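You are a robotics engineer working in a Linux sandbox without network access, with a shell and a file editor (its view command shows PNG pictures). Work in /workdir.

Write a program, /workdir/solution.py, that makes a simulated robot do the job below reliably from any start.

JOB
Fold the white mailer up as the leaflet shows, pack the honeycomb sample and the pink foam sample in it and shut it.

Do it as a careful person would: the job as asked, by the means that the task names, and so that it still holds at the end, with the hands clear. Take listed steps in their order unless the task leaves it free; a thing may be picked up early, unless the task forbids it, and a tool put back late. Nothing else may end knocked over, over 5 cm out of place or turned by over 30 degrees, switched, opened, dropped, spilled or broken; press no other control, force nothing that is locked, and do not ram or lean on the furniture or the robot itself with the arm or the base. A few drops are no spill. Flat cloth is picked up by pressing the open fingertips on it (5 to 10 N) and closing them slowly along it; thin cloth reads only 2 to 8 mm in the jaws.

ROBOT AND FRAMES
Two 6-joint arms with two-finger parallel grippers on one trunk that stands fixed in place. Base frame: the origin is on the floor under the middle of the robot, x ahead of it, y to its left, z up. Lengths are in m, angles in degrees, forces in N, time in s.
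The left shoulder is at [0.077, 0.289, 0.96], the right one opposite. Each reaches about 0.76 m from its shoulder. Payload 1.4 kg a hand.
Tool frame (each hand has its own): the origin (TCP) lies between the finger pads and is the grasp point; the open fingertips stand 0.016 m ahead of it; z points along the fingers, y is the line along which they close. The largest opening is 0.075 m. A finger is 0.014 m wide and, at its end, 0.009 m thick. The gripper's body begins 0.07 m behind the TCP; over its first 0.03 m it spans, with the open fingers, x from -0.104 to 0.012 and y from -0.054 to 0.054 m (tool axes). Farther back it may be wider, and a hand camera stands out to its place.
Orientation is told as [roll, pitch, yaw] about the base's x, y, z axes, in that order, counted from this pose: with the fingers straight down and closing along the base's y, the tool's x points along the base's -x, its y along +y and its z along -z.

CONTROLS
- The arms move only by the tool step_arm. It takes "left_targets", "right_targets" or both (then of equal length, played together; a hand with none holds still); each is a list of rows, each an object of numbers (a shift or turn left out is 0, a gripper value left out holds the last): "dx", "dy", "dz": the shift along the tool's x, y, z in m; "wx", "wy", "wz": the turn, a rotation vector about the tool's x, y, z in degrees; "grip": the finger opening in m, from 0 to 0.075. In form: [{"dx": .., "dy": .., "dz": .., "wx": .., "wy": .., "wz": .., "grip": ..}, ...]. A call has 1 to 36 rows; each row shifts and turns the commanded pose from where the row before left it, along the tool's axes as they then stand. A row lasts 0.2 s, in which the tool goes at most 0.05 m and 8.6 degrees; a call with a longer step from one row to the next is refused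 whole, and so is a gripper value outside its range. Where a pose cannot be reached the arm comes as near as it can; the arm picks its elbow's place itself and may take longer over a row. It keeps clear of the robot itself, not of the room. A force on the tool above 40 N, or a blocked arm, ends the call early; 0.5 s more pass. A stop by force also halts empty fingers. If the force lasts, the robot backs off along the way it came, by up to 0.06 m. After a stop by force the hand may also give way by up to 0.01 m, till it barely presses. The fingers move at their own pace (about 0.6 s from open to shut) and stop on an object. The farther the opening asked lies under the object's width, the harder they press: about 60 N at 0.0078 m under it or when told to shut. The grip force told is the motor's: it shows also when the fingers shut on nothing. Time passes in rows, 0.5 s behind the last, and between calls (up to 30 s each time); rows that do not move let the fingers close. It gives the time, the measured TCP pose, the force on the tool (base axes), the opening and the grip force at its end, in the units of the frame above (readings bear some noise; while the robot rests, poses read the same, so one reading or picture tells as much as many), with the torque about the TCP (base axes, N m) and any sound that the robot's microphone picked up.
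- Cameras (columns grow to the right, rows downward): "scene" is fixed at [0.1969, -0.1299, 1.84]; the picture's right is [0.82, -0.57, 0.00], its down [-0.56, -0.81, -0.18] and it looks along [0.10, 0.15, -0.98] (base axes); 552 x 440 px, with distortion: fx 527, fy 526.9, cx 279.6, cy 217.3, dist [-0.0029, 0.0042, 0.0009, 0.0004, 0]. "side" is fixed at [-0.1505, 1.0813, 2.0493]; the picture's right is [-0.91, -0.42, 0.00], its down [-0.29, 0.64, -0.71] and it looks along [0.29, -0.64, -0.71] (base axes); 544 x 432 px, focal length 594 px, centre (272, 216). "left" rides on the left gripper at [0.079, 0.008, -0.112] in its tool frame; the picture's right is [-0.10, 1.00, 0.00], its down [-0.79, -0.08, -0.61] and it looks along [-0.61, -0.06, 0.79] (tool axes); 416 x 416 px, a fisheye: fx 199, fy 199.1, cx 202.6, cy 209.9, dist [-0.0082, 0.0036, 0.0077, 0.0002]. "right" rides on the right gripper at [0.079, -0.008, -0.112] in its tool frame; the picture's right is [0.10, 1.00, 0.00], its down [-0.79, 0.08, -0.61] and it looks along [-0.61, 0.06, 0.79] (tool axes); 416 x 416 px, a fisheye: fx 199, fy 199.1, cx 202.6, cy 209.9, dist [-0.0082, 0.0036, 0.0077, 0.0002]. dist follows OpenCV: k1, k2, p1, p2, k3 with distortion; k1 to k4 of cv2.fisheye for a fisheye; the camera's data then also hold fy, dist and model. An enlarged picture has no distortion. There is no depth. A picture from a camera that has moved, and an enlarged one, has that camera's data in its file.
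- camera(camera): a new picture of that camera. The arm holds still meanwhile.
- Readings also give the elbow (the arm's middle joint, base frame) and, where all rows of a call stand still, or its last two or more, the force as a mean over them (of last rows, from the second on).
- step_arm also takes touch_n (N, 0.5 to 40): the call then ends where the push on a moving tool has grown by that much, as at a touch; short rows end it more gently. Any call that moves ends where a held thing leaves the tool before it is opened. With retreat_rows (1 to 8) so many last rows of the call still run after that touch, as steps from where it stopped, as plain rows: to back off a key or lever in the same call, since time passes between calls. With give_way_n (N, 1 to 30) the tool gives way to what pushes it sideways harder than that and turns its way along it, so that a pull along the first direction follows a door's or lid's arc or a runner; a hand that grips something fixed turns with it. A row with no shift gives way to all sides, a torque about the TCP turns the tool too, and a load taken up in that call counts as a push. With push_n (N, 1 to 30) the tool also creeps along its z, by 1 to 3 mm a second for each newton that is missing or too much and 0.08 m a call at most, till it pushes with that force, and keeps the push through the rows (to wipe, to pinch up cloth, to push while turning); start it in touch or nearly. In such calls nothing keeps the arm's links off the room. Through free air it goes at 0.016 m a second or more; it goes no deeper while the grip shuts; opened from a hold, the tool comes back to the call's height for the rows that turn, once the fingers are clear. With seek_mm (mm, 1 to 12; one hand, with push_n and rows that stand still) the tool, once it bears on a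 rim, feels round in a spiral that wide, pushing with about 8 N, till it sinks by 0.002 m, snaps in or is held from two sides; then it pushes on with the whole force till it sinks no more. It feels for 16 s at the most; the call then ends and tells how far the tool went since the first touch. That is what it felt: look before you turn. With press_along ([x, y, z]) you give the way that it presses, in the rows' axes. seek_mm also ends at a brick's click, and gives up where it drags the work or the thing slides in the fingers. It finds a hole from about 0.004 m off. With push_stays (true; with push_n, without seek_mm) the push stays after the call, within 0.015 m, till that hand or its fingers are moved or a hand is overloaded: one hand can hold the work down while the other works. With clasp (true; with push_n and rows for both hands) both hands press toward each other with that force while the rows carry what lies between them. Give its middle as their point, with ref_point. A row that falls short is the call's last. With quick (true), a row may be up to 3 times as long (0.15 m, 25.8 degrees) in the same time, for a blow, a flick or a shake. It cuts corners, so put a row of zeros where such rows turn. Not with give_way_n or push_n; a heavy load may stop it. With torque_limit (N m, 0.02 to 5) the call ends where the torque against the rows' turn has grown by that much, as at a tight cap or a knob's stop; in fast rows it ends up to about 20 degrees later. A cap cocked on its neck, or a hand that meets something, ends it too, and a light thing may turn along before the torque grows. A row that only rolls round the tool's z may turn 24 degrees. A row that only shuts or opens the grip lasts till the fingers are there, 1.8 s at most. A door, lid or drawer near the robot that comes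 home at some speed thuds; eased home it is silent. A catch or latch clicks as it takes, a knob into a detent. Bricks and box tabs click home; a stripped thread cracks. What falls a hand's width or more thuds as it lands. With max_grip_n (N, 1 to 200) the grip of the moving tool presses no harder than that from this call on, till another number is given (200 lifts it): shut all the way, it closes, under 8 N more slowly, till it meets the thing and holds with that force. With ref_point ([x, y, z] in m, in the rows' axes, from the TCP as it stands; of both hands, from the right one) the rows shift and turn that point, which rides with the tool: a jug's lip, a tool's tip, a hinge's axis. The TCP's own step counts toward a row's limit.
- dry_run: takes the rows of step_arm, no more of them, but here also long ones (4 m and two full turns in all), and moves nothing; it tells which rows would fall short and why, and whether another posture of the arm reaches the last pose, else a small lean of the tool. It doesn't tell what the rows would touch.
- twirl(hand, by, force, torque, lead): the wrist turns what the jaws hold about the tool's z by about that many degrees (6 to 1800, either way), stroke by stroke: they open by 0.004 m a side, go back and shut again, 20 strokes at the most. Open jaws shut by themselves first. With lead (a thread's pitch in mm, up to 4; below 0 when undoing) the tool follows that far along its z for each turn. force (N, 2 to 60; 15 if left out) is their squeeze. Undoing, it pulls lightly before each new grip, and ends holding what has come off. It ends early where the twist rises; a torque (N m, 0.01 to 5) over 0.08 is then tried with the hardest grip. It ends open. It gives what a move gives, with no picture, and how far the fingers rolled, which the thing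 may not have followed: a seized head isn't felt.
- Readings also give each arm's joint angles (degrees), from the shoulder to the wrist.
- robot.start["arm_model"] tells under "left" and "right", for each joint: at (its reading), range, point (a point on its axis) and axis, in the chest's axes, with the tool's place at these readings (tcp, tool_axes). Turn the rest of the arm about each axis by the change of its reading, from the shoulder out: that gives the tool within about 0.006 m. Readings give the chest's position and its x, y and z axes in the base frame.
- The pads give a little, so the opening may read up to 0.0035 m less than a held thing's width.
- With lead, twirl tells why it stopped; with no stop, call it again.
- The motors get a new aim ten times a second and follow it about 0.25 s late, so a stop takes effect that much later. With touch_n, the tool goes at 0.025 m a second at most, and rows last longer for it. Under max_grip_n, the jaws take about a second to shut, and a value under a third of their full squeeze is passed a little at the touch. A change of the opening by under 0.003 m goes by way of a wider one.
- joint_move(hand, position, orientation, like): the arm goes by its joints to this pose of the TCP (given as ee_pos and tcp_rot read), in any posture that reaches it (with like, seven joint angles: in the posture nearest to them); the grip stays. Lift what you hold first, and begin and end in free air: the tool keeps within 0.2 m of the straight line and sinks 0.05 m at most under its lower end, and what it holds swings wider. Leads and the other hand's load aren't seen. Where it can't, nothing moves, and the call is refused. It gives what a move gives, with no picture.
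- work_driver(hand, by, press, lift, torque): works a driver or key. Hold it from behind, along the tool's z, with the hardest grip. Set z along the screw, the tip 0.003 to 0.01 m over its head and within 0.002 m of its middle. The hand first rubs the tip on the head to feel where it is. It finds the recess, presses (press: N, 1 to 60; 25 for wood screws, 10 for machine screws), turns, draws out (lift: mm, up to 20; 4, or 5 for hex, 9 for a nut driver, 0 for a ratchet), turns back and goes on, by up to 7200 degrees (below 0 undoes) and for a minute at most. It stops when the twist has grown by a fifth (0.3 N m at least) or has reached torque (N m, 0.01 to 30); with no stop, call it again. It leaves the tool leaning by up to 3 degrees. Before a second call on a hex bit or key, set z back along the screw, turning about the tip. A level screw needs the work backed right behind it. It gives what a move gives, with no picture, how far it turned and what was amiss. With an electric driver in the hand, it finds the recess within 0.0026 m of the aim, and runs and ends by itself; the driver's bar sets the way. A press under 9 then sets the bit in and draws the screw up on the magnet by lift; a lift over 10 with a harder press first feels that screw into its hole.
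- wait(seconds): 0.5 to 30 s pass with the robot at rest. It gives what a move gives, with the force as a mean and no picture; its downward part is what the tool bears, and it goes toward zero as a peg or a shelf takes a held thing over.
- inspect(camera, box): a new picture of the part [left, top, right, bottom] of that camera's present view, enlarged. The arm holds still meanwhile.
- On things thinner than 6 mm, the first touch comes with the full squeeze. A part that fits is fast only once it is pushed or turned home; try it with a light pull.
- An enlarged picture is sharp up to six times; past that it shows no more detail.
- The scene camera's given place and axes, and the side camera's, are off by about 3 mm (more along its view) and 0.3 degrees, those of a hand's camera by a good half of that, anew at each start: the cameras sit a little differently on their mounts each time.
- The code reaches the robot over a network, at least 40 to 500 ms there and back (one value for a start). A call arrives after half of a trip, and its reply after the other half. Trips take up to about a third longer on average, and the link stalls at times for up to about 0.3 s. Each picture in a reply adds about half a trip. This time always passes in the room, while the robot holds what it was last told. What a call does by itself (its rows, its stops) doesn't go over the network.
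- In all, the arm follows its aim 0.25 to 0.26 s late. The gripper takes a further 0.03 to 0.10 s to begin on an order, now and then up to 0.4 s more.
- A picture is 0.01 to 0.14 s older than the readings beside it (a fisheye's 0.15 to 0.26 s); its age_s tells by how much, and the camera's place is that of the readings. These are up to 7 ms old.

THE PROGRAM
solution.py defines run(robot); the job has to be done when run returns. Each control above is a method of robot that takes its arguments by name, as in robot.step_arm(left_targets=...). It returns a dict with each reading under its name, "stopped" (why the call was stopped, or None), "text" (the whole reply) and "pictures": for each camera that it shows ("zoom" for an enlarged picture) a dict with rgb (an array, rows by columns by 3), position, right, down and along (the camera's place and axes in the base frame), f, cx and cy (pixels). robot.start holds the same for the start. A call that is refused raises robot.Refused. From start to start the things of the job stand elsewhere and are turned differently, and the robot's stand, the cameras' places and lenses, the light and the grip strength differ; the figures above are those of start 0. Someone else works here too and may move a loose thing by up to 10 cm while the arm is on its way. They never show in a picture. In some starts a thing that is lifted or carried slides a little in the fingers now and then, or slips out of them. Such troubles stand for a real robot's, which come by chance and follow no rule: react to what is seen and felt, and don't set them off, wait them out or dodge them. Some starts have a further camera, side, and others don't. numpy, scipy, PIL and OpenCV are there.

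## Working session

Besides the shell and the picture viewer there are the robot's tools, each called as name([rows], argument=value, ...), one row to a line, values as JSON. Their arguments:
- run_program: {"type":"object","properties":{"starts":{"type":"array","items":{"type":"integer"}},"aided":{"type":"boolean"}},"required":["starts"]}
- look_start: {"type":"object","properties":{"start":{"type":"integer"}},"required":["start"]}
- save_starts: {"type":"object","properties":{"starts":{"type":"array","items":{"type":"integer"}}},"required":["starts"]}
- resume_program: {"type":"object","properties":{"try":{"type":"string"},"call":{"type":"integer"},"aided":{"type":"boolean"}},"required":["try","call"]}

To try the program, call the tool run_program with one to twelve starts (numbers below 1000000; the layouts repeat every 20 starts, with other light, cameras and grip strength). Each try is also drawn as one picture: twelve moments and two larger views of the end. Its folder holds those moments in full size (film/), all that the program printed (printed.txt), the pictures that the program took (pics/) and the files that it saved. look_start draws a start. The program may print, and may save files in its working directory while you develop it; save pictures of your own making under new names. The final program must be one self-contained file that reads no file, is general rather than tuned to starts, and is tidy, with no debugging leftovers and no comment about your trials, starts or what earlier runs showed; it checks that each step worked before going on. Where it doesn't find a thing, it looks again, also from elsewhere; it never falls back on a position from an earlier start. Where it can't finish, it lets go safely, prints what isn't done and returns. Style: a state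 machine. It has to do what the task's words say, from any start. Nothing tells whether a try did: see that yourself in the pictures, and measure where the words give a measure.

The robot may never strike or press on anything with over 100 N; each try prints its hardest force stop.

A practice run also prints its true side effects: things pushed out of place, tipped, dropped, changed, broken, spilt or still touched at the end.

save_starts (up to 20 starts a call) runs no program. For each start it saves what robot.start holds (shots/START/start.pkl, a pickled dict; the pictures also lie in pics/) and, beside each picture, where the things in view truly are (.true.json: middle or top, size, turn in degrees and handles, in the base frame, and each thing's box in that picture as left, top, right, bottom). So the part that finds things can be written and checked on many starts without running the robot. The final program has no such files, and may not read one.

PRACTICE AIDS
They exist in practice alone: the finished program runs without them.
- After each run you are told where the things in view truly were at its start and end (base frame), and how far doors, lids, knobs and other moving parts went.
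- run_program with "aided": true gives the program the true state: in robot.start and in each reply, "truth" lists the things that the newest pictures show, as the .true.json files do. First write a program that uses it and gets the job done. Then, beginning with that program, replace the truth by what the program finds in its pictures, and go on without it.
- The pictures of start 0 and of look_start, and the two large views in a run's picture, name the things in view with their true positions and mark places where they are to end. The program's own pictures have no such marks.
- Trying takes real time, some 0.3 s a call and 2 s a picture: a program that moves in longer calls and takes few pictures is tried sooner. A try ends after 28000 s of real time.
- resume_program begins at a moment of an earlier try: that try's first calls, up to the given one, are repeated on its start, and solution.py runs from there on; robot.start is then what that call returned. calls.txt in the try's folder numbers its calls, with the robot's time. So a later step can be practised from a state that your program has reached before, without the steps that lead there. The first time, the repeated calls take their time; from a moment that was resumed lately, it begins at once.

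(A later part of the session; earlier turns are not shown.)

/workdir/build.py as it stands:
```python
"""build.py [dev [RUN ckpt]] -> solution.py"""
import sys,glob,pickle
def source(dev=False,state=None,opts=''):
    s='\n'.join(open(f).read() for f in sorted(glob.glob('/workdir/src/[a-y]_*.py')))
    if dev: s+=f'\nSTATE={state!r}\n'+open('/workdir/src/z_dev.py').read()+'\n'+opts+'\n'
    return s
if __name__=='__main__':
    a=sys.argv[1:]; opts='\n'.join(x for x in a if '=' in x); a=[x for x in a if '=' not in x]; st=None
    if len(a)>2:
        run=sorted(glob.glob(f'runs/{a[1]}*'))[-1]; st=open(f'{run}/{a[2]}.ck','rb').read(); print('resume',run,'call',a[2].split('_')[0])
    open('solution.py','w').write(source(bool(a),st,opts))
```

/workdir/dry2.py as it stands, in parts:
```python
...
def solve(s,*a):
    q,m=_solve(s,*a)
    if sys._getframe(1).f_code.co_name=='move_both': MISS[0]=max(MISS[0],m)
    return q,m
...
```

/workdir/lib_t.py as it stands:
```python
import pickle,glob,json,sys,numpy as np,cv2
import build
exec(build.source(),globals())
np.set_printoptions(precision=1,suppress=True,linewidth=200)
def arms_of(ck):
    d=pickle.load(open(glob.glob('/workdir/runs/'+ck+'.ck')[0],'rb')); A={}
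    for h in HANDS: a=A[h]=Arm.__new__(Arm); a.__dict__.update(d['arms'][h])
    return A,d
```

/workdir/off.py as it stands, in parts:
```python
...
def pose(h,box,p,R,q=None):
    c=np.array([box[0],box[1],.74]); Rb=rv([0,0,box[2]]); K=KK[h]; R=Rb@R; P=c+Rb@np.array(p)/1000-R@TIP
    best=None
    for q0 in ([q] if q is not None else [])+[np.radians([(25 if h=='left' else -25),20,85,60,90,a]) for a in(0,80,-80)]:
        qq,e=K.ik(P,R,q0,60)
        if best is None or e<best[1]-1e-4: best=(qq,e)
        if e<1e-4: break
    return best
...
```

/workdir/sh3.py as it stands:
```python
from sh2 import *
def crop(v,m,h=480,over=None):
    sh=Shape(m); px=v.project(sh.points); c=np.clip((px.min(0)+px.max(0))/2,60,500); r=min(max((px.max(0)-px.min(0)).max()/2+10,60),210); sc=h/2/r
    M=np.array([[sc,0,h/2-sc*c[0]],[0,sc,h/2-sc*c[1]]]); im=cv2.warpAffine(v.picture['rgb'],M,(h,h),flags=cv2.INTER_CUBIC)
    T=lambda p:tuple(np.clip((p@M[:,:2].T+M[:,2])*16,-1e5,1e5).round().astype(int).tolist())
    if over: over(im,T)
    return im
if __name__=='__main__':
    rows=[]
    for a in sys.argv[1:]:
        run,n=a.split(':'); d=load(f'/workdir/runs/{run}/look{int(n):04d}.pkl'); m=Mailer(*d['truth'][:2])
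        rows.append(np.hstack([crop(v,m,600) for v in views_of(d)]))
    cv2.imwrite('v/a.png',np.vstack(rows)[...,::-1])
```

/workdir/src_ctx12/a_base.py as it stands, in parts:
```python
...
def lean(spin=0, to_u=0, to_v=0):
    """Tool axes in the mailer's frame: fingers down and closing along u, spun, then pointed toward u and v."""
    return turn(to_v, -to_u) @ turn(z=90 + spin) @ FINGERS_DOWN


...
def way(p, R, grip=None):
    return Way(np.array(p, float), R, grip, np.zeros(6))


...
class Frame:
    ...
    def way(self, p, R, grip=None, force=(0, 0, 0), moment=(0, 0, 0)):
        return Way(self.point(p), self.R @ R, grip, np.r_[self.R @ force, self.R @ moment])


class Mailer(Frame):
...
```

```bash
cd /workdir && cat > /tmp/a.py <<'EOF'
from lib_t import *
for ck in ('068_start11/203*','068_start35/*fold_back','068_start34/*fold_back','068_start36/*fold_back','068_start20/*fold_back','067_start14/*fold_back'):
    A,d=arms_of(ck); a=A['left']
    print(d.keys()) if 'start11' in ck else 0
    box=d['box'] if not isinstance(d['box'],tuple) else Mailer(*d['box'])
    for v,z,sp,tv in ((256,89,45,20),(256,134,45,20),(262,75,45,20),(270,89,45,20),(262,89,45,28),(262,89,0,28)):
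        w=box.way((20,v,z),lean(sp,0,tv)); q,m=a.solve(w.p,w.R); print(ck,box.pose.round(3).tolist(),v,z,np.degrees(q),round(m,4))
EOF
PYTHONPATH=.:$PYTHONPATH python /tmp/a.py; W=200 ./lg 068_start11 fold_back fold_ears | sed -n 70,110p;  cat /tmp/bash_jobs.1000/ce3b484f65f4/stdout
```

```text
dict_keys(['state', 'visits', 'D', 'arms', 'clicks', 'box', 'eyes', 'job'])
068_start11/203* [0.319, 0.185, -83.127] 256 89 [ 9.1 56.7 53.9 58.4 95.9 56. ] 0.0
068_start11/203* [0.319, 0.185, -83.127] 256 134 [ 9.1 56.1 44.7 68.1 95.9 56. ] 0.0
068_start11/203* [0.319, 0.185, -83.127] 262 75 [ 8.9 59.2 52.3 57.4 95.8 55.8] 0.0
068_start11/203* [0.319, 0.185, -83.127] 270 89 [ 8.7 61.5 44.6 62.7 95.8 55.6] 0.0
068_start11/203* [0.319, 0.185, -83.127] 262 89 [ 9.7 49.5 69.5 42.2 98.2 55.7] 0.0
068_start11/203* [0.319, 0.185, -83.127] 262 89 [12.7 54.8 58.3 48.5 99.7 13.3] 0.0
068_start35/*fold_back [0.367, 0.184, -81.393] 256 89 [ 8.2 58.7 47.9 49.7 94.9 59.9] 0.0
068_start35/*fold_back [0.367, 0.184, -81.393] 256 134 [ 8.2 59.7 35.6 61.  94.9 59.9] 0.0
068_start35/*fold_back [0.367, 0.184, -81.393] 262 75 [ 8.  61.2 46.2 48.9 94.8 59.7] 0.0
068_start35/*fold_back [0.367, 0.184, -81.393] 270 89 [ 7.8 64.8 36.1 55.4 94.7 59.5] 0.0
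068_start35/*fold_back [0.367, 0.184, -81.393] 262 89 [ 8.8 50.4 65.6 32.5 97.3 59.6] 0.0
068_start35/*fold_back [0.367, 0.184, -81.393] 262 89 [11.7 56.5 52.9 39.6 98.6 17.2] 0.0
068_start34/*fold_back [0.346, 0.178, -80.441] 256 89 [ 8.1 52.4 59.9 46.1 94.2 63.2] 0.0
068_start34/*fold_back [0.346, 0.178, -80.441] 256 134 [ 8.1 51.5 51.3 55.6 94.2 63.1] 0.0
068_start34/*fold_back [0.346, 0.178, -80.441] 262 75 [ 7.9 54.8 58.7 44.9 94.2 63. ] 0.0
068_start34/*fold_back [0.346, 0.178, -80.441] 270 89 [ 7.7 56.7 51.9 49.7 94.1 62.7] 0.0
068_start34/*fold_back [0.346, 0.178, -80.441] 262 89 [ 8.8 45.8 74.2 30.7 96.9 62.9] 0.0
068_start34/*fold_back [0.346, 0.178, -80.441] 262 89 [11.8 51.  63.2 36.9 98.3 20.5] 0.0
068_start36/*fold_back [0.347, 0.183, -83.21] 256 89 [ 9.4 56.7 52.3 50.3 95.3 62.5] 0.0
068_start36/*fold_back [0.347, 0.183, -83.21] 256 134 [ 9.4 57.  41.5 60.8 95.3 62.5] 0.0
068_start36/*fold_back [0.347, 0.183, -83.21] 262 75 [ 9.2 59.2 50.8 49.3 95.2 62.3] 0.0
068_start36/*fold_back [0.347, 0.183, -83.21] 270 89 [ 9.  62.1 42.  55.2 95.1 62.1] 0.0
068_start36/*fold_back [0.347, 0.183, -83.21] 262 89 [10.  49.  68.9 33.7 97.6 62.2] 0.0
068_start36/*fold_back [0.347, 0.183, -83.21] 262 89 [13.  54.6 57.1 40.2 99.  19.8] 0.0
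068_start20/*fold_back [0.298, 0.181, -80.916] 256 89 [ 9.3 40.4 81.4 36.7 95.1 62.7] 0.0
068_start20/*fold_back [0.298, 0.181, -80.916] 256 134 [ 9.3 38.  75.1 45.6 95.1 62.7] 0.0
068_start20/*fold_back [0.298, 0.181, -80.916] 262 75 [ 9.1 42.8 80.8 35.  95.  62.5] 0.0
068_start20/*fold_back [0.298, 0.181, -80.916] 270 89 [ 8.7 43.5 76.2 38.9 94.9 62.2] 0.0
068_start20/*fold_back [0.298, 0.181, -80.916] 262 89 [10.1 35.5 92.2 23.2 97.8 62.4] 0.0
068_start20/*fold_back [0.298, 0.181, -80.916] 262 89 [13.3 39.7 83.6 28.1 99.3 20.3] 0.0
067_start14/*fold_back [0.346, 0.182, -80.261] 256 89 [ 7.9 52.9 58.9 46.5 94.1 63.1] 0.0
067_start14/*fold_back [0.346, 0.182, -80.261] 256 134 [ 7.8 52.  50.2 56.  94.1 63.1] 0.0
067_start14/*fold_back [0.346, 0.182, -80.261] 262 75 [ 7.7 55.3 57.6 45.3 94.  62.9] 0.0
067_start14/*fold_back [0.346, 0.182, -80.261] 270 89 [ 7.4 57.3 50.7 50.3 93.9 62.6] 0.0
067_start14/*fold_back [0.346, 0.182, -80.261] 262 89 [ 8.6 46.2 73.5 30.9 96.7 62.8] 0.0
067_start14/*fold_back [0.346, 0.182, -80.261] 262 89 [11.5 51.5 62.3 37.2 98.1 20.4] 0.0
251 home l[-230 -9 131] e[0 0 1] r0 f0 g0.0/42 r[230 -9 130] e[0 1 0] r0 f0 g0.3/45 ba=28 fr=83 li=-2 ba=28 | [-1.1 0.4] -0.1
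   search [0.343, 0.192, -86.373] 0.26 pink [ 156.7 -437.2  152.5] 0.748 0
   track 0.024 0.21
   search [0.343, 0.189, -85.765] 0.26 pink [ 157.1 -434.3  151.9] 0.748 0
   track 0.15 0.16
  ERR [30.7  1.6  0.1] ba=-32 fr=11 ba=-28
256 LOOK [349.5 187.6 -83.1] fr=94 ba=-4 li=-2
===== 256 fold_back t=545
259 press r[149 3 10] e[3 -2 -2] r1 f0 g0.3/45 ba=30 fr=83 li=-2 | [-1.9 -31.5] -0.0
260 press r[151 1 2] e[5 -4 -4] r1 f14 g0.3/45 ba=30 fr=83 li=-2 | [-2. -31.5] -0.0
   search [0.32, 0.18, -84.182] 0.33 pink [ 179.5 -424.4  150.3] 0.748 0
   track 0.024 0.41
  ERR [ 0.7 -1.7 -0.1] ba=-22 li=5
264 LOOK [318.7 184.2 -83.3] fr=84 ba=8 li=3 tu=2
265 fold_back l[20 289 5] e[0 7 34] r2 f0 g0.0/43 ba=8 fr=83 li=-4 | [-1.6 -0.9] 0.3
267 fold_back l[21 -106 107] e[0 -1 -1] r1 f2 g0.0/42 ba=137 fr=83 li=14 tu=3 | [-1.1 -3.5] 1.2
268 waited ba=138 fr=83 li=13 tu=3 | [-1.1 -4. ] 1.3
269 fold_back l[22 127 193] e[2 0 0] r0 f0 g0.0/43 ba=80 fr=83 | [-1.1 -3.8] 1.2
270 fold_back l[-191 125 190] e[-1 0 0] r0 f0 g0.0/43 ba=80 fr=83 | [-1.3 -3.9] 1.3
271 unpress r[143 40 42] e[-3 4 6] r1 f0 g0.3/45 ba=80 fr=83 | [-1.4 -3.9] 1.2
272 home l[-229 -10 129] e[1 -1 -1] r0 f0 g0.0/42 r[229 -10 129] e[-1 0 -1] r0 f0 g0.3/45 ba=80 fr=83 | [-1.4 -3.9] 1.1
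   search [0.317, 0.184, -82.048] 0.63 pink [ 182.3 -429.   148.2] 0.748 0
   track 0.024 0.69
  ERR [ 0.5 -0.6  0.1] 
276 LOOK [315.1 184.6 -82.1] fr=84 ba=79 li=2 tu=2
===== 276 fold_back t=608
===== 278 fold_ears left t=615
```

```bash
cd /workdir && cat /tmp/bash_jobs.1000/ce3b484f65f4/stdout; ALL=1 W=210 ./lg 068_start24 "fold_side left" "fold_side right" | grep -vE "search|track" | sed -E 's/ (RBE|RFE|RO|RT|RI)=[0-9-]+//g' | head -110
```

```text
===== 242 fold_side left t=580
245 hold_for_sid r[172 101 133] e[-2 1 -1] r0 f0 g54.5/0 LFE=84 fr=86 ba=69 LBE=84 | [0.4 -0.4] -0.1
246 hold_for_sid r[69 90 97] e[-1 0 -1] r0 f0 g54.5/0 LFE=84 fr=86 ba=69 LBE=84 | [0.3 -0.4] -0.0
247 hold_for_sid r[67 92 102] e[-3 2 4] r1 f0 g2.2/52 LFE=84 fr=86 ba=69 LBE=84 li=6 | [-1. 7.2] 0.1
248 hold_for_sid r[69 55 106] e[-1 3 1] r1 f4 g2.2/52 LFE=84 fr=86 ba=90 LBE=84 | [0.6 6.4] -0.2
249 hold_for_sid r[69 54 104] e[-1 2 -1] r1 f9 g2.2/52 LFE=84 fr=86 ba=91 LBE=84 | [0.5 6.4] -0.3
  ERR [ 0.3 -0.6  0.1] 
253 LOOK [393.7 189.  -85.7] fr=87 ba=89 tu=2 LFE=83 LBE=83
254 meet_edge l[-234 -22 15] e[0 0 -1] r0 f0 g0.0/36 LFE=84 fr=86 ba=91 LBE=84 | [-0.5 -0.4] -0.1
255 meet_edge l[-234 -21 5] e[0 1 0] r0 f0 g0.0/36 LFE=84 fr=86 ba=91 LBE=84 | [-0.5 -0.3] -0.1
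257 meet_edge l[-234 -21 -2] e[0 1 -1] r0 f4 g0.0/36 LFE=84 fr=86 ba=91 LBE=84 | [-0.5 -0.3] -0.1
258 meet_edge l[-231 -22 -2] e[0 0 0] r0 f5 g0.0/36 LFE=84 fr=86 ba=91 LBE=84 | [-0.5 -0.3] -0.1
259 meet_edge l[-228 -21 -2] e[1 0 0] r0 f5 g0.0/36 LFE=84 fr=86 ba=91 LBE=84 | [-0.5 -0.3] -0.1
260 meet_edge l[-227 -21 -2] e[-1 0 0] r0 f5 g0.0/36 LFE=84 fr=86 ba=91 LBE=84 | [-0.5 -0.3] -0.1
261 meet_edge l[-227 -21 -2] e[-2 0 0] r0 f5 g0.0/35 LFE=84 fr=86 ba=91 LBE=84 | [-0.5 -0.3] -0.1
262 lift_by_edge l[-99 -25 114] e[0 -4 -4] r1 f3 g0.0/35 LI=7 LT=11 LFE=89 fr=86 LO=86 ba=91 LBE=89 | [-0.1 -0.7] 0.0
263 lift_by_edge l[-195 -19 79] e[0 2 1] r0 f0 g0.0/36 LT=5 LFE=84 fr=86 LO=42 ba=91 LBE=86 | [-0.2 -0.6] -0.1
264 lift_side_fl l[-217 -20 86] e[1 0 0] r0 f0 g0.0/36 LT=5 LFE=84 fr=86 LO=41 ba=91 LBE=86 | [-0.2 -0.5] -0.0
  ERR [ 0.7 -0.2 -0. ] 
268 LOOK [394.  188.9 -85.8] fr=85 ba=91 tu=2 LFE=83 LBE=85 LO=40 LT=6 LI=2
269 roll_inner_w l[-117 -11 88] e[-3 -1 -4] r1 f0 g0.0/36 LT=6 LFE=88 fr=86 LO=82 ba=91 LBE=89 | [-0.2 -0.5] 0.1
270 roll_inner_w l[-92 -11 52] e[2 -1 0] r1 f4 g41.9/1 LI=24 LT=94 LFE=90 fr=84 LO=90 ba=91 LBE=90 | [-0.1 -0.3] 0.1
271 waited LI=24 LT=98 LFE=89 fr=86 LO=89 ba=91 LBE=89 | [-0.2 -0.6] 0.2
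272 fold_side l[-86 -5 28] e[5 7 4] r2 f2 g33.8/1 LI=47 LT=98 LFE=89 fr=86 LO=89 ba=91 LBE=89 | [-0.3 -1.1] -0.2
273 latch l[-85 -5 27] e[9 7 3] r3 f0 g34.2/1 LI=48 LT=98 LFE=89 fr=86 LO=89 ba=91 LBE=89 | [-0.4 -1.1] -0.2
274 latch l[-94 -5 29] e[1 7 5] r2 f0 g8.3/46 LI=111 LT=69 LFE=90 fr=86 LO=90 ba=91 LBE=90 | [-0.6 -1.3] -0.4
275 latch l[-92 -5 29] e[3 7 5] r2 f0 g15.2/0 LI=96 LT=74 LFE=89 fr=86 LO=89 ba=91 LBE=89 | [-0.7 -1.4] -0.3
276 latch l[-95 -5 29] e[0 7 5] r2 f0 g8.9/18 LI=111 LT=69 LFE=90 fr=86 LO=90 ba=91 LBE=90 | [-0.4 -1.3] -0.4
277 latch l[-94 -5 29] e[1 7 7] r2 f5 g8.9/17 LI=111 LT=69 LFE=90 fr=86 LO=90 ba=91 LBE=90 | [-0.4 -1.3] -0.4
278 latch l[-94 -5 28] e[1 7 8] r2 f9 g9.0/17 LI=106 LT=74 LFE=90 fr=86 LO=90 ba=91 LBE=90 | [-0.5 -1.3] -0.4
   ! 279 ['heard: click']
279 latch l[-95 -5 27] e[0 7 9] r2 f13 g9.0/19 LI=100 LT=81 LFE=89 fr=86 LO=90 ba=91 LBE=90 | [-0.5 -1.3] -0.4
280 latch l[-94 -5 27] e[1 7 8] r2 f3 g8.9/18 LI=99 LT=81 LFE=89 fr=86 LO=90 ba=91 LBE=90 | [-0.5 -1.3] -0.4
281 latch l[-95 -7 26] e[0 5 6] r1 f0 g22.1/0 LI=98 LT=81 LFE=89 fr=86 LO=90 ba=91 LBE=90 | [-0.6 -1.1] -0.3
282 latch l[-95 -10 25] e[0 2 1] r1 f0 g22.1/0 LI=98 LT=81 LFE=89 fr=86 LO=90 ba=91 LBE=90 | [-0.6 -1.1] -0.3
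283 let_go l[-95 -10 25] e[0 2 1] r1 f0 g39.9/0 LI=98 LT=81 LFE=89 fr=86 LO=90 ba=91 LBE=90 | [-0.6 -1.1] -0.3
284 let_go l[-95 -40 88] e[0 5 2] r1 f0 g39.9/0 LI=98 LT=81 LFE=89 fr=86 LO=90 ba=91 LBE=90 | [-0.5 -1. ] -0.3
285 home l[-231 -9 129] e[-2 1 -1] r0 f0 g0.3/40 LI=98 LT=81 LFE=89 fr=86 LO=90 ba=91 LBE=90 | [-0.5 -1.2] -0.2
286 let_go r[68 47 107] e[-1 2 2] r1 f0 g50.5/0 LI=98 LT=81 LFE=89 fr=86 LO=90 ba=91 LBE=90 | [-0.9 -0.8] -0.1
287 let_go r[173 47 143] e[1 1 0] r0 f0 g50.5/0 LI=98 LT=81 LFE=89 fr=86 LO=90 ba=91 LBE=90 | [-0.9 -0.8] -0.1
288 home r[230 -9 131] e[0 1 1] r0 f0 g0.0/40 LI=98 LT=81 LFE=89 fr=86 LO=90 ba=91 LBE=90 | [-0.9 -0.8] -0.1
  ERR [ 0.5  0.1 -0.1] LFE=-6 LO=-10 LBE=-6
292 LOOK [393.6 189.9 -86. ] fr=86 ba=89 li=3 LFE=83 LBE=83 LO=80 LT=79 LI=98
===== 292 fold_side left t=690
295 hold_for_sid r[172 51 142] e[-1 1 0] r0 f0 g55.4/0 LI=98 LT=81 LFE=89 fr=86 LO=90 ba=91 LBE=90 | [0.1 -0.5] 0.1
296 hold_for_sid r[70 51 104] e[0 1 0] r0 f0 g55.4/0 LI=98 LT=81 LFE=89 fr=86 LO=90 ba=91 LBE=90 | [0.1 -0.5] 0.1
297 hold_for_sid r[70 52 105] e[0 1 0] r0 f0 g2.3/52 LI=98 LT=81 LFE=89 fr=86 LO=90 ba=91 LBE=90 | [-0.1 1.4] 0.1
298 hold_for_sid r[71 51 104] e[1 0 -1] r0 f4 g2.3/52 LI=98 LT=81 LFE=89 fr=86 LO=90 ba=91 LBE=90 | [-0.1 1.4] 0.1
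299 hold_for_sid r[71 51 102] e[1 -1 -3] r0 f9 g2.3/52 LI=98 LT=81 LFE=89 fr=86 LO=90 ba=91 LBE=90 | [-0.1 1.4] 0.1
  ERR [ 0.6 -0.2 -0.1] LFE=-8 LO=-10 LBE=-7
303 LOOK [395.4 189.6 -85.9] fr=86 ba=89 LFE=82 LBE=83 LO=80 LT=79 LI=98 RW=2
   ! 304 ['stopped in row 9 (left hand): the force on the tool passed its limit at 54 N (the readings are from after the stop); the commanded pose is now the m
304 meet_edge l[-94 -32 63] e[-23 -10 47] r6 f0 g0.3/0 LI=85 LT=94 LFE=89 fr=86 LO=90 ba=91 LBE=89 | [-0.2 1.3] 0.2
TROUBLE stopped in row 9 (left hand): the force on the tool passed its limit at 54 N (the readings are from after the stop); the commanded pose is now the measured one
308 back_off l[-88 -56 131] e[-1 0 -1] r0 f0 g0.3/0 LI=85 LT=94 LFE=89 fr=86 LO=90 ba=90 LBE=89 | [-0.3 0.7] -0.1
309 back_off l[-232 -54 220] e[-2 2 0] r0 f0 g0.3/0 LI=85 LT=94 LFE=89 fr=86 LO=90 ba=90 LBE=89 | [-0.2 0.6] -0.1
310 home l[-231 -11 128] e[-1 -1 -2] r0 f0 g0.3/0 LI=85 LT=94 LFE=89 fr=86 LO=90 ba=90 LBE=89 | [-0.2 0.6] -0.1
311 back_off r[136 50 130] e[0 0 -2] r0 f0 g27.1/0 LI=85 LT=94 LFE=89 fr=86 LO=90 ba=90 LBE=89 | [-0.2 0.8] -0.1
312 back_off r[230 51 220] e[-1 0 0] r1 f0 g27.1/0 LI=85 LT=94 LFE=89 fr=86 LO=90 ba=90 LBE=89 | [-0.2 0.8] -0.1
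313 home r[231 -10 129] e[1 0 -1] r0 f0 g0.0/37 LI=85 LT=94 LFE=89 fr=86 LO=90 ba=90 LBE=89 | [-0.1 0.7] -0.1
314 recover l[-230 -11 128] e[0 -1 -2] r0 f0 g0.3/0 r[231 -10 129] e[1 0 -1] r0 f0 g0.0/38 LI=85 LT=94 LFE=89 fr=86 LO=90 ba=90 LBE=89 | [-0.1 0.7] -0.1
  ERR [ 0.3  0.5 -0. ] LI=13 LT=-15 LFE=-9 LO=-9 LBE=-8
318 LOOK [396.3 190.2 -86.1] fr=86 ba=89 LFE=80 LBE=81 LO=80 LT=80 LI=98
===== 318 fold_side left t=746
321 hold_for_sid r[172 53 143] e[-1 0 1] r0 f0 g55.3/0 LI=85 LT=94 LFE=89 fr=86 LO=90 ba=90 LBE=89 | [0.4 -0.3] 0.0
322 hold_for_sid r[69 52 104] e[-1 0 -1] r0 f0 g55.3/0 LI=85 LT=94 LFE=89 fr=86 LO=90 ba=90 LBE=89 | [0.3 -0.4] 0.1
323 hold_for_sid r[69 54 104] e[-1 1 0] r0 f0 g2.1/52 LI=85 LT=94 LFE=89 fr=86 LO=90 ba=90 LBE=89 | [0.1 2.1] 0.1
324 hold_for_sid r[70 53 103] e[0 1 -2] r0 f4 g2.1/52 LI=85 LT=94 LFE=89 fr=86 LO=90 ba=90 LBE=89 | [0.1 2.5] -0.1
325 hold_for_sid r[70 52 101] e[0 0 -4] r0 f9 g2.1/52 LI=85 LT=94 LFE=89 fr=86 LO=90 ba=90 LBE=89 | [0.2 2.5] -0.1
  ERR [ 0.2 -0.7  0.1] LI=13 LT=-15 LFE=-11 LO=-10 LBE=-9
329 LOOK [399.1 189.5 -86. ] fr=87 ba=89 LFE=79 LBE=80 LO=80 LT=79 LI=98
   ! 330 ['stopped in row 9 (left hand): the force on the tool passed its limit at 51 N (the readings are from after the stop); the commanded pose is now the m
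330 meet_edge l[-98 -37 63] e[-26 -15 47] r8 f0 g0.3/0 LI=85 LT=94 LFE=90 fr=86 LO=90 ba=90 LBE=90 | [-0.5 -0.1] 0.0
TROUBLE stopped in row 9 (left hand): the force on the tool passed its limit at 51 N (the readings are from after the stop); the commanded pose is now the measured one
334 back_off l[-91 -59 133] e[-1 1 0] r0 f0 g0.3/0 LI=85 LT=94 LFE=89 fr=86 LO=90 ba=90 LBE=89 | [-0.6 -0.1] 0.0
335 back_off l[-232 -60 219] e[-2 0 -1] r0 f0 g0.3/0 LI=85 LT=94 LFE=89 fr=86 LO=90 ba=90 LBE=89 | [-0.5 -0.3] -0.0
336 home l[-231 -9 130] e[-1 1 0] r0 f0 g0.3/0 LI=85 LT=94 LFE=89 fr=86 LO=90 ba=90 LBE=89 | [-0.5 -0.3] -0.0
337 back_off r[134 49 129] e[-1 0 -1] r0 f0 g27.1/0 LI=85 LT=94 LFE=89 fr=86 LO=90 ba=90 LBE=89 | [-0.5 -0.2] -0.1
338 back_off r[230 50 219] e[0 1 -1] r0 f0 g27.1/0 LI=85 LT=94 LFE=89 fr=86 LO=90 ba=90 LBE=89 | [-0.5 -0.2] -0.1
339 home r[232 -10 129] e[2 0 -1] r0 f0 g0.0/39 LI=85 LT=94 LFE=89 fr=86 LO=90 ba=90 LBE=89 | [-0.4 -0.1] -0.1
340 recover l[-230 -8 130] e[0 2 0] r0 f0 g0.3/0 r[232 -10 129] e[2 0 -1] r0 f0 g0.0/38 LI=85 LT=94 LFE=89 fr=86 LO=90 ba=90 LBE=89 | [-0.4 -0.1] -0.1
  ERR [ 0.5  0.3 -0.1] LI=13 LT=-15 LFE=-11 LBE=-10
344 LOOK [399.4 190.2 -86.2] fr=86 ba=88 li=2 LFE=78 LBE=79 LO=87 LT=80 LI=98
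===== 344 fold_side left t=800
347 hold_for_sid r[172 53 142] e[-2 1 0] r0 f0 g55.1/0 LI=85 LT=94 LFE=89 fr=86 LO=90 ba=90 LBE=89 | [0.3 -0.5] 0.1
348 hold_for_sid r[70 52 103] e[0 0 -2] r0 f0 g55.1/0 LI=85 LT=94 LFE=89 fr=86 LO=90 ba=90 LBE=89 | [0.2 -0.7] 0.1
349 hold_for_sid r[69 53 104] e[-1 1 -1] r0 f0 g2.4/52 LI=85 LT=94 LFE=89 fr=86 LO=90 ba=90 LBE=89 | [0.3 0.8] 0.4
350 hold_for_sid r[70 52 103] e[0 1 -2] r0 f4 g2.4/52 LI=85 LT=94 LFE=89 fr=86 LO=90 ba=90 LBE=89 | [0.1 1.5] 0.1
351 hold_for_sid r[70 51 100] e[0 0 -4] r0 f9 g2.4/51 LI=85 LT=94 LFE=89 fr=86 LO=90 ba=90 LBE=89 | [0.1 1.5] 0.0
  ERR [ 0.2  0.1 -0. ] LI=13 LT=-15 LFE=-11 LBE=-10
355 LOOK [401.1 190.3 -86.1] fr=87 ba=88 li=2 LFE=78 LBE=79 LO=89 LT=80 LI=98 RW=2
356 fold_side l[-94 -44 102] e[1 -1 1] r0 f0 g34.0/0 LI=85 LT=94 LFE=89 fr=86 LO=90 ba=90 LBE=89 | [0.3 -0.3] 0.3
357 fold_side l[-89 -13 22] e[1 -1 -2] r1 f2 g34.0/0 LI=85 LT=94 LFE=89 fr=86 LO=90 ba=90 LBE=89 | [0.1 -0.6] 0.1
358 latch l[-92 -12 23] e[3 -1 -1] r0 f0 g34.0/0 LI=85 LT=94 LFE=89 fr=86 LO=90 ba=90 LBE=89 | [0.1 -0.6] 0.1
359 latch l[-95 -12 23] e[0 -1 -1] r0 f0 g9.0/25 LI=86 LT=95 LFE=89 fr=86 LO=90 ba=90 LBE=90 | [0. -0.8] 0.0
360 latch l[-94 -12 23] e[1 -1 -1] r1 f0 g14.8/0 LI=86 LT=94 LFE=89 fr=86 LO=90 ba=90 LBE=89 | [0.1 -0.8] 0.0
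361 latch l[-94 -12 23] e[0 -1 -1] r0 f0 g9.6/8 LI=86 LT=94 LFE=89 fr=86 LO=90 ba=90 LBE=90 | [0. -0.8] 0.0
362 latch l[-95 -12 23] e[0 -1 1] r0 f5 g9.6/8 LI=86 LT=94 LFE=89 fr=86 LO=90 ba=90 LBE=90 | [0. -0.8] 0.0
363 latch l[-95 -12 21] e[0 0 1] r0 f9 g9.7/8 LI=86 LT=94 LFE=89 fr=86 LO=90 ba=90 LBE=90 | [0. -0.8] 0.0
364 latch l[-95 -11 19] e[0 1 1] r0 f13 g9.5/14 LI=86 LT=94 LFE=89 fr=86 LO=90 ba=90 LBE=90 | [0. -0.8] 0.0
365 latch l[-95 -11 17] e[0 1 2] r0 f15 g9.7/14 LI=86 LT=94 LFE=89 fr=86 LO=90 ba=90 LBE=90 | [0. -0.7] -0.2
366 latch l[-94 -10 18] e[0 2 -1] r0 f3 g9.5/13 LI=86 LT=94 LFE=89 fr=86 LO=90 ba=90 LBE=90 | [0.1 -0.3] -0.0
367 latch l[-94 -12 23] e[1 0 -1] r1 f0 g15.2/0 LI=86 LT=93 LFE=89 fr=86 LO=90 ba=90 LBE=89 | [0.1 -0.3] -0.0
   ! 368 ['stopped in row 4 (left hand): the held thing left the tool; the commanded pose is now the measured one']
371 latch l[-94 -12 23] e[1 0 -1] r0 f0 g9.2/7 LI=92 LT=89 LFE=89 fr=86 LO=90 ba=90 LBE=90 | [0. -0.8] 0.0
372 latch l[-95 -12 23] e[0 0 1] r0 f5 g9.2/7 LI=92 LT=89 LFE=89 fr=86 LO=90 ba=90 LBE=90 | [0. -0.8] 0.0
373 latch l[-95 -12 21] e[0 1 1] r0 f9 g9.3/7 LI=92 LT=89 LFE=89 fr=86 LO=90 ba=90 LBE=90 | [0. -0.8] 0.0
374 latch l[-95 -11 18] e[0 1 0] r0 f13 g9.9/8 LI=92 LT=89 LFE=89 fr=86 LO=90 ba=90 LBE=89 | [0. -0.8] 0.0
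375 latch l[-94 -10 14] e[1 2 -1] r1 f15 g9.9/7 LI=92 LT=89 LFE=89 fr=86 LO=90 ba=90 LBE=90 | [0. -0.8] 0.0
376 latch l[-95 -9 15] e[0 3 -4] r0 f3 g9.8/7 LI=92 LT=89 LFE=89 fr=86 LO=90 ba=90 LBE=89 | [0.1 -0.6] 0.1
```

```bash
cd /workdir && cat /tmp/bash_jobs.1000/ce3b484f65f4/stdout; ls runs/068_start24/look*.pkl | tr '\n' ' ' | sed 's/runs.068_start24.//g'; cat ev3.py; cat src/z_dev.py
```

```text
look0053.pkl look0101.pkl look0120.pkl look0132.pkl look0157.pkl look0167.pkl look0179.pkl look0195.pkl look0211.pkl look0224.pkl look0240.pkl look0253.pkl look0268.pkl look0292.pkl look0303.pkl look0318.pkl look0329.pkl look0344.pkl look0355.pkl look0428.pkl look0439.pkl look0512.pkl look0524.pkl look0539.pkl look0572.pkl look0588.pkl look0595.pkl look0624.pkl look0635.pkl look0647.pkl look0654.pkl look0683.pkl look0697.pkl look0715.pkl look0728.pkl look0759.pkl look0772.pkl look0804.pkl look0818.pkl look0863.pkl from sh3 import *
rows=[]
for a in sys.argv[1:]:
    run,n=a.split(':'); d=load(f'/workdir/runs/{run}/look{int(n):04d}.pkl'); m=Mailer(*d['truth'][:2]); V=views_of(d); r=[]
    fit(V,m,np.array([.002,.002,1]+[0 if n=='base' else 1 for n in PANELS]))
    for v in V:
        e=Edges(v,Shape(m)); s=e.support()
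        def over(im,T):
            for p,b,x in zip(e.pixels,e.brown,s): cv2.circle(im,T(p),40,((255,128,0) if b else (0,0,255)) if x>.5 else (255,255,0) if x>0 else (255,0,0) if b else (255,0,255),-1,cv2.LINE_AA,4)
        r.append(crop(v,m,560,over)); st=e.strength(np.arange(-2,2.1,.5)[None]).max(1)[e.brown]
        print(a,len(st),np.percentile(st,[20,50,80]).round(2).tolist() if len(st) else '')
    rows.append(np.hstack(r))
cv2.imwrite('v/a.png',np.vstack(rows)[...,::-1])
# ================= DEV ONLY =================
import pickle,sys,traceback,time
np.set_printoptions(precision=1,suppress=True,linewidth=200)
TXT=open('log.txt','w'); USE_TRUTH=False; STOP=None; START=None; ERRSTOP=False; PICS=True; SEE=False; SNAP=()
def say(*a): print(*a,file=TXT,flush=True)
D=dict(n=0,T={},t=0,gauge=None,looks=0); JOB=None
def short(k):
    w=k.replace('white mailer ','').split()
    if w[0] in SIDE: return w[0]+'_'+('_'.join(w[1:]) if w[-1]=='ear' else w[-1] if w[-1] in('top','wing') else w[1])
    return w[0]
def tiny(k): return ''.join(x[0] for x in k.split('_')).upper() if '_' in k else k[:2]
def tfolds(): return {short(k):t['now'] for k,t in D['T'].items() if 'now' in t}|{'base':D['T']['white mailer']['tilt']}
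def tpose(raw=False):
    m=D['T']['white mailer']; x0=np.r_[m['centre'][:2],m['yaw']]; A=tfolds(); O=[(on('base',A,0,0)[:2]/1000,m['centre'][:2])]
    for k,t in D['fresh'].items():
        n=short(k)
        if 'pivot' in t and n.split('_')[-1] not in('ear','wing'): O.append((on(n,A,*PANELS[n].pivot)[:2]/1000,t['pivot'][:2]))
    x=least_squares(lambda x:np.r_[np.concatenate([turn(z=x[2])[:2,:2]@p+x[:2]-q for p,q in O]),(x[2]-x0[2])*.001],x0).x
    return x if raw else gauged(x)
def gauged(x):
    if D['gauge'] is None: return x
    a,b=D['gauge']; return np.r_[b[:2]+turn(z=b[2]-a[2])[:2,:2]@(x-a)[:2],x[2]+b[2]-a[2]]
def take(r):
    if r.get('truth'):
        D['fresh']={t['name']:t for t in r['truth']}; D['T'].update(D['fresh'])
    D['t']=r.get('time',D['t'])
_call=Rig.call
def call(s,control,**k):
    r=_call(s,control,**k); D['n']+=1; take(r); D['last']=r
    t=[l for l in r['text'].split('\n') if not l.startswith(('left_','right_','chest','time','left joints','right joints','stops so far'))]
    if t and (control not in('camera','inspect','joint_move','wait') or r.get('stopped')): say('   !',D['n'],str(t)[:150])
    return r
Rig.call=call
def fstr(F): return ' '.join(f'{tiny(k)}={a:.0f}' for k,a in F.items() if abs(a)>1.5)
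def st(tag,*hands):
    b=JOB.box; out=[]
    for h in hands:
        a=JOB.arms[h]; p,R=a.tip(); pw,Rw=a.tip(a.wanted)
        out.append(f'{h[0]}{b.local(p).round().astype(int)} e{((p-pw)@b.R*1000).round().astype(int)} r{np.degrees(norm(rotvec(R@Rw.T))):.0f} f{norm(a.load[:3]):.0f} g{a.opening:.1f}/{D["last"].get(h+"_gripper_force",0):.0f}')
    if D['T']: x=tpose(); out+=[fstr(tfolds()),f'| {b.local(np.r_[x[:2],TABLE])[:2]} {x[2]-b.pose[2]:.1f}']
    say(D['n'],tag,*[' '.join(o.split()).replace('[ ','[') for o in out])
def where():
    f=sys._getframe(2)
    while f.f_code.co_name in('move','move_both','mb'): f=f.f_back
    return f.f_code.co_name[:12]
_mb=Rig.move_both
def mb(s,paths,**k):
    try: _mb(s,paths,**k)
    finally: st(where(),*paths)
    if where() in SNAP: s.call('camera',camera='left'); s.call('camera',camera='right'); JOB.eyes.overhead(JOB.box.point((0,0,50)),.2)
Rig.move_both=mb
_wait=Rig.wait
def wait(s,t):
    _wait(s,t)
    if t>2: st('waited')
Rig.wait=wait
_cal=Eyes.calibrate
def cal(s,blank,sg):
    p=blank.pose.copy(); t0=time.process_time(); ok=_cal(s,blank,sg); say('cal',ok,len(sg),(blank.pose-p)*[1e3,1e3,1],f'{time.process_time()-t0:.0f}s',*[np.degrees(a.errors[:6]) for a in s.rig.arms.values()])
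    if ok and D['T']: D['gauge']=tpose(True),blank.pose.copy()
    return ok
Eyes.calibrate=cal
_fit=fit
def fit(v,m,d,**k):
    r=_fit(v,m,d,**k)
    if not d.any(): say('   fit',round(r[1][0]))
    return r
_search=search
def search(*a):
    p,sc=_search(*a); tr=[(k[:4],(gauged(np.r_[t['centre'][:2],t['yaw']])-p)*[1e3,1e3,1],t['centre'][2],t['tilt']) for k,t in D['T'].items() if k.endswith('sample')]
    say('   search',p.round(3).tolist(),round(sc,2),*(min(tr,key=lambda t:norm(t[1][:2])) if tr else ())); return p,sc
_measure=Eyes.measure
def measure(s,box,unsure):
    D['looks']+=1; prior=box.pose.copy(),dict(box.folds); seen=[]
    if USE_TRUTH and not SEE:
        if PICS: seen=[s.hand(h) for h in HANDS]+[s.overhead(box.point((0,40,50)))]
    else:
        h,o=s.hand,s.overhead
        s.hand=lambda *a:keep(seen,h(*a)); s.overhead=lambda *a:keep(seen,o(*a))
        try: _measure(s,box,unsure)
        finally: del s.hand,s.overhead
    tr=(tpose(),tfolds(),[short(k) for k in D['fresh']]) if D['T'] else None
    if tr and (SEE or not USE_TRUTH): say('  ERR',(box.pose-tr[0])*[1e3,1e3,1],fstr({k:(box.folds[k]-a)*(abs(box.folds[k]-a)>3) for k,a in tr[1].items()}))
    pickle.dump(dict(state=D['state'],where=sys._getframe(2).f_code.co_name,prior=prior,unsure=unsure,truth=tr,grips=[a.opening for a in s.rig.arms.values()],tips=[a.tip() for a in s.rig.arms.values()],
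        views=[(v.picture|{'rgb':cv2.imencode('.png',v.picture['rgb'])[1]},*getattr(v,'first',(v.lens,v.axes)),v.doubt[::3]) for v in seen]),open(f'look{D["n"]:04d}.pkl','wb'))
    if USE_TRUTH: box.place(tr[0]); box.folds.update(tr[1])
    say(D['n'],'LOOK',(box.pose*[1e3,1e3,1]),fstr(box.folds))
_track=track
def track(*a):
    q=_track(*a); say('   track',a[3],round(q,2)); return q
def keep(L,v): v.first=v.lens,v.axes; L.append(v); return v
Eyes.measure=measure
def pack_state(state):
    j=JOB; return pickle.dumps(dict(state=state,visits=j.visits,D={k:v for k,v in D.items() if k!='last'},arms={h:a.__dict__ for h,a in j.arms.items()},clicks=j.rig.clicks,box=(j.box.pose,j.folds),
        eyes={k:v for k,v in j.eyes.__dict__.items() if k!='rig'}|{'scene':j.eyes.scene|{'rgb':np.zeros(j.eyes.scene['rgb'].shape[:2]+(0,),np.uint8)}},job={k:v for k,v in j.__dict__.items() if k not in('rig','arms','move','eyes','box','folds','views')}))
def unpack_state(robot):
    d=pickle.loads(STATE); j=Job.__new__(Job); j.__dict__.update(d['job']); j.rig=Rig.__new__(Rig); j.rig.robot=robot; j.rig.clicks=d['clicks']; j.arms=j.rig.arms={}
    for h in HANDS: a=j.arms[h]=Arm.__new__(Arm); a.__dict__.update(d['arms'][h])
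    j.move=j.rig.move; j.eyes=Eyes.__new__(Eyes); j.eyes.__dict__.update(d['eyes'],rig=j.rig); j.eyes.scene['rgb']=np.zeros(j.eyes.scene['rgb'].shape[:2]+(3,),np.uint8); j.box=Mailer(*d['box']); j.folds=j.box.folds; D.update(d['D'])
    j.visits=d['visits']; j.views=[]
    return j,d['state']
class Halt(Exception): pass
_rec=Job.recover
def rec(s,state):
    say('TROUBLE',sys.exc_info()[1])
    if ERRSTOP: raise Halt()
    return _rec(s,state)
Job.recover=rec
def run(robot):
    global JOB
    if STATE: JOB,state=unpack_state(robot); state=START or state; JOB.rig.resend()
    else: JOB,state=Job(robot),'survey'
    job=JOB; take(robot.start); D['last']=robot.start; n=-9; D['n']+=0
    try:
        while state and job.visits[state]<MOST_VISITS and not(STOP and state.startswith(STOP)):
            D['state']=state
            if D['n']>n+2: open(f'{D["n"]}_{state.replace(" ","_")}.ck','wb').write(pack_state(state))
            n=D['n']; say('=====',D['n'],state,f't={D["t"]:.0f}')
            state=job.step(state)
        if state: open(f'{D["n"]}_end.ck','wb').write(pack_state(state))
    except Halt: pass
    except Exception: say(traceback.format_exc()); print(traceback.format_exc()[-600:])
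    print('END',state,{k:v for k,v in job.visits.items() if v>2})
```

```bash
cd /workdir && OMP_NUM_THREADS=1 python ev3.py 068_start24:292 068_start24:303; cat /tmp/bash_jobs.1000/ce3b484f65f4/stdout
```

```text
068_start24:292 72 [0.06, 0.48, 1.11]
068_start24:292 86 [0.28, 0.7, 1.31]
068_start24:292 100 [1.47, 2.02, 2.51]
068_start24:303 72 [0.04, 0.55, 1.09]
068_start24:303 29 [0.47, 1.63, 3.98]
068_start24:303 100 [0.89, 1.96, 2.41]
```

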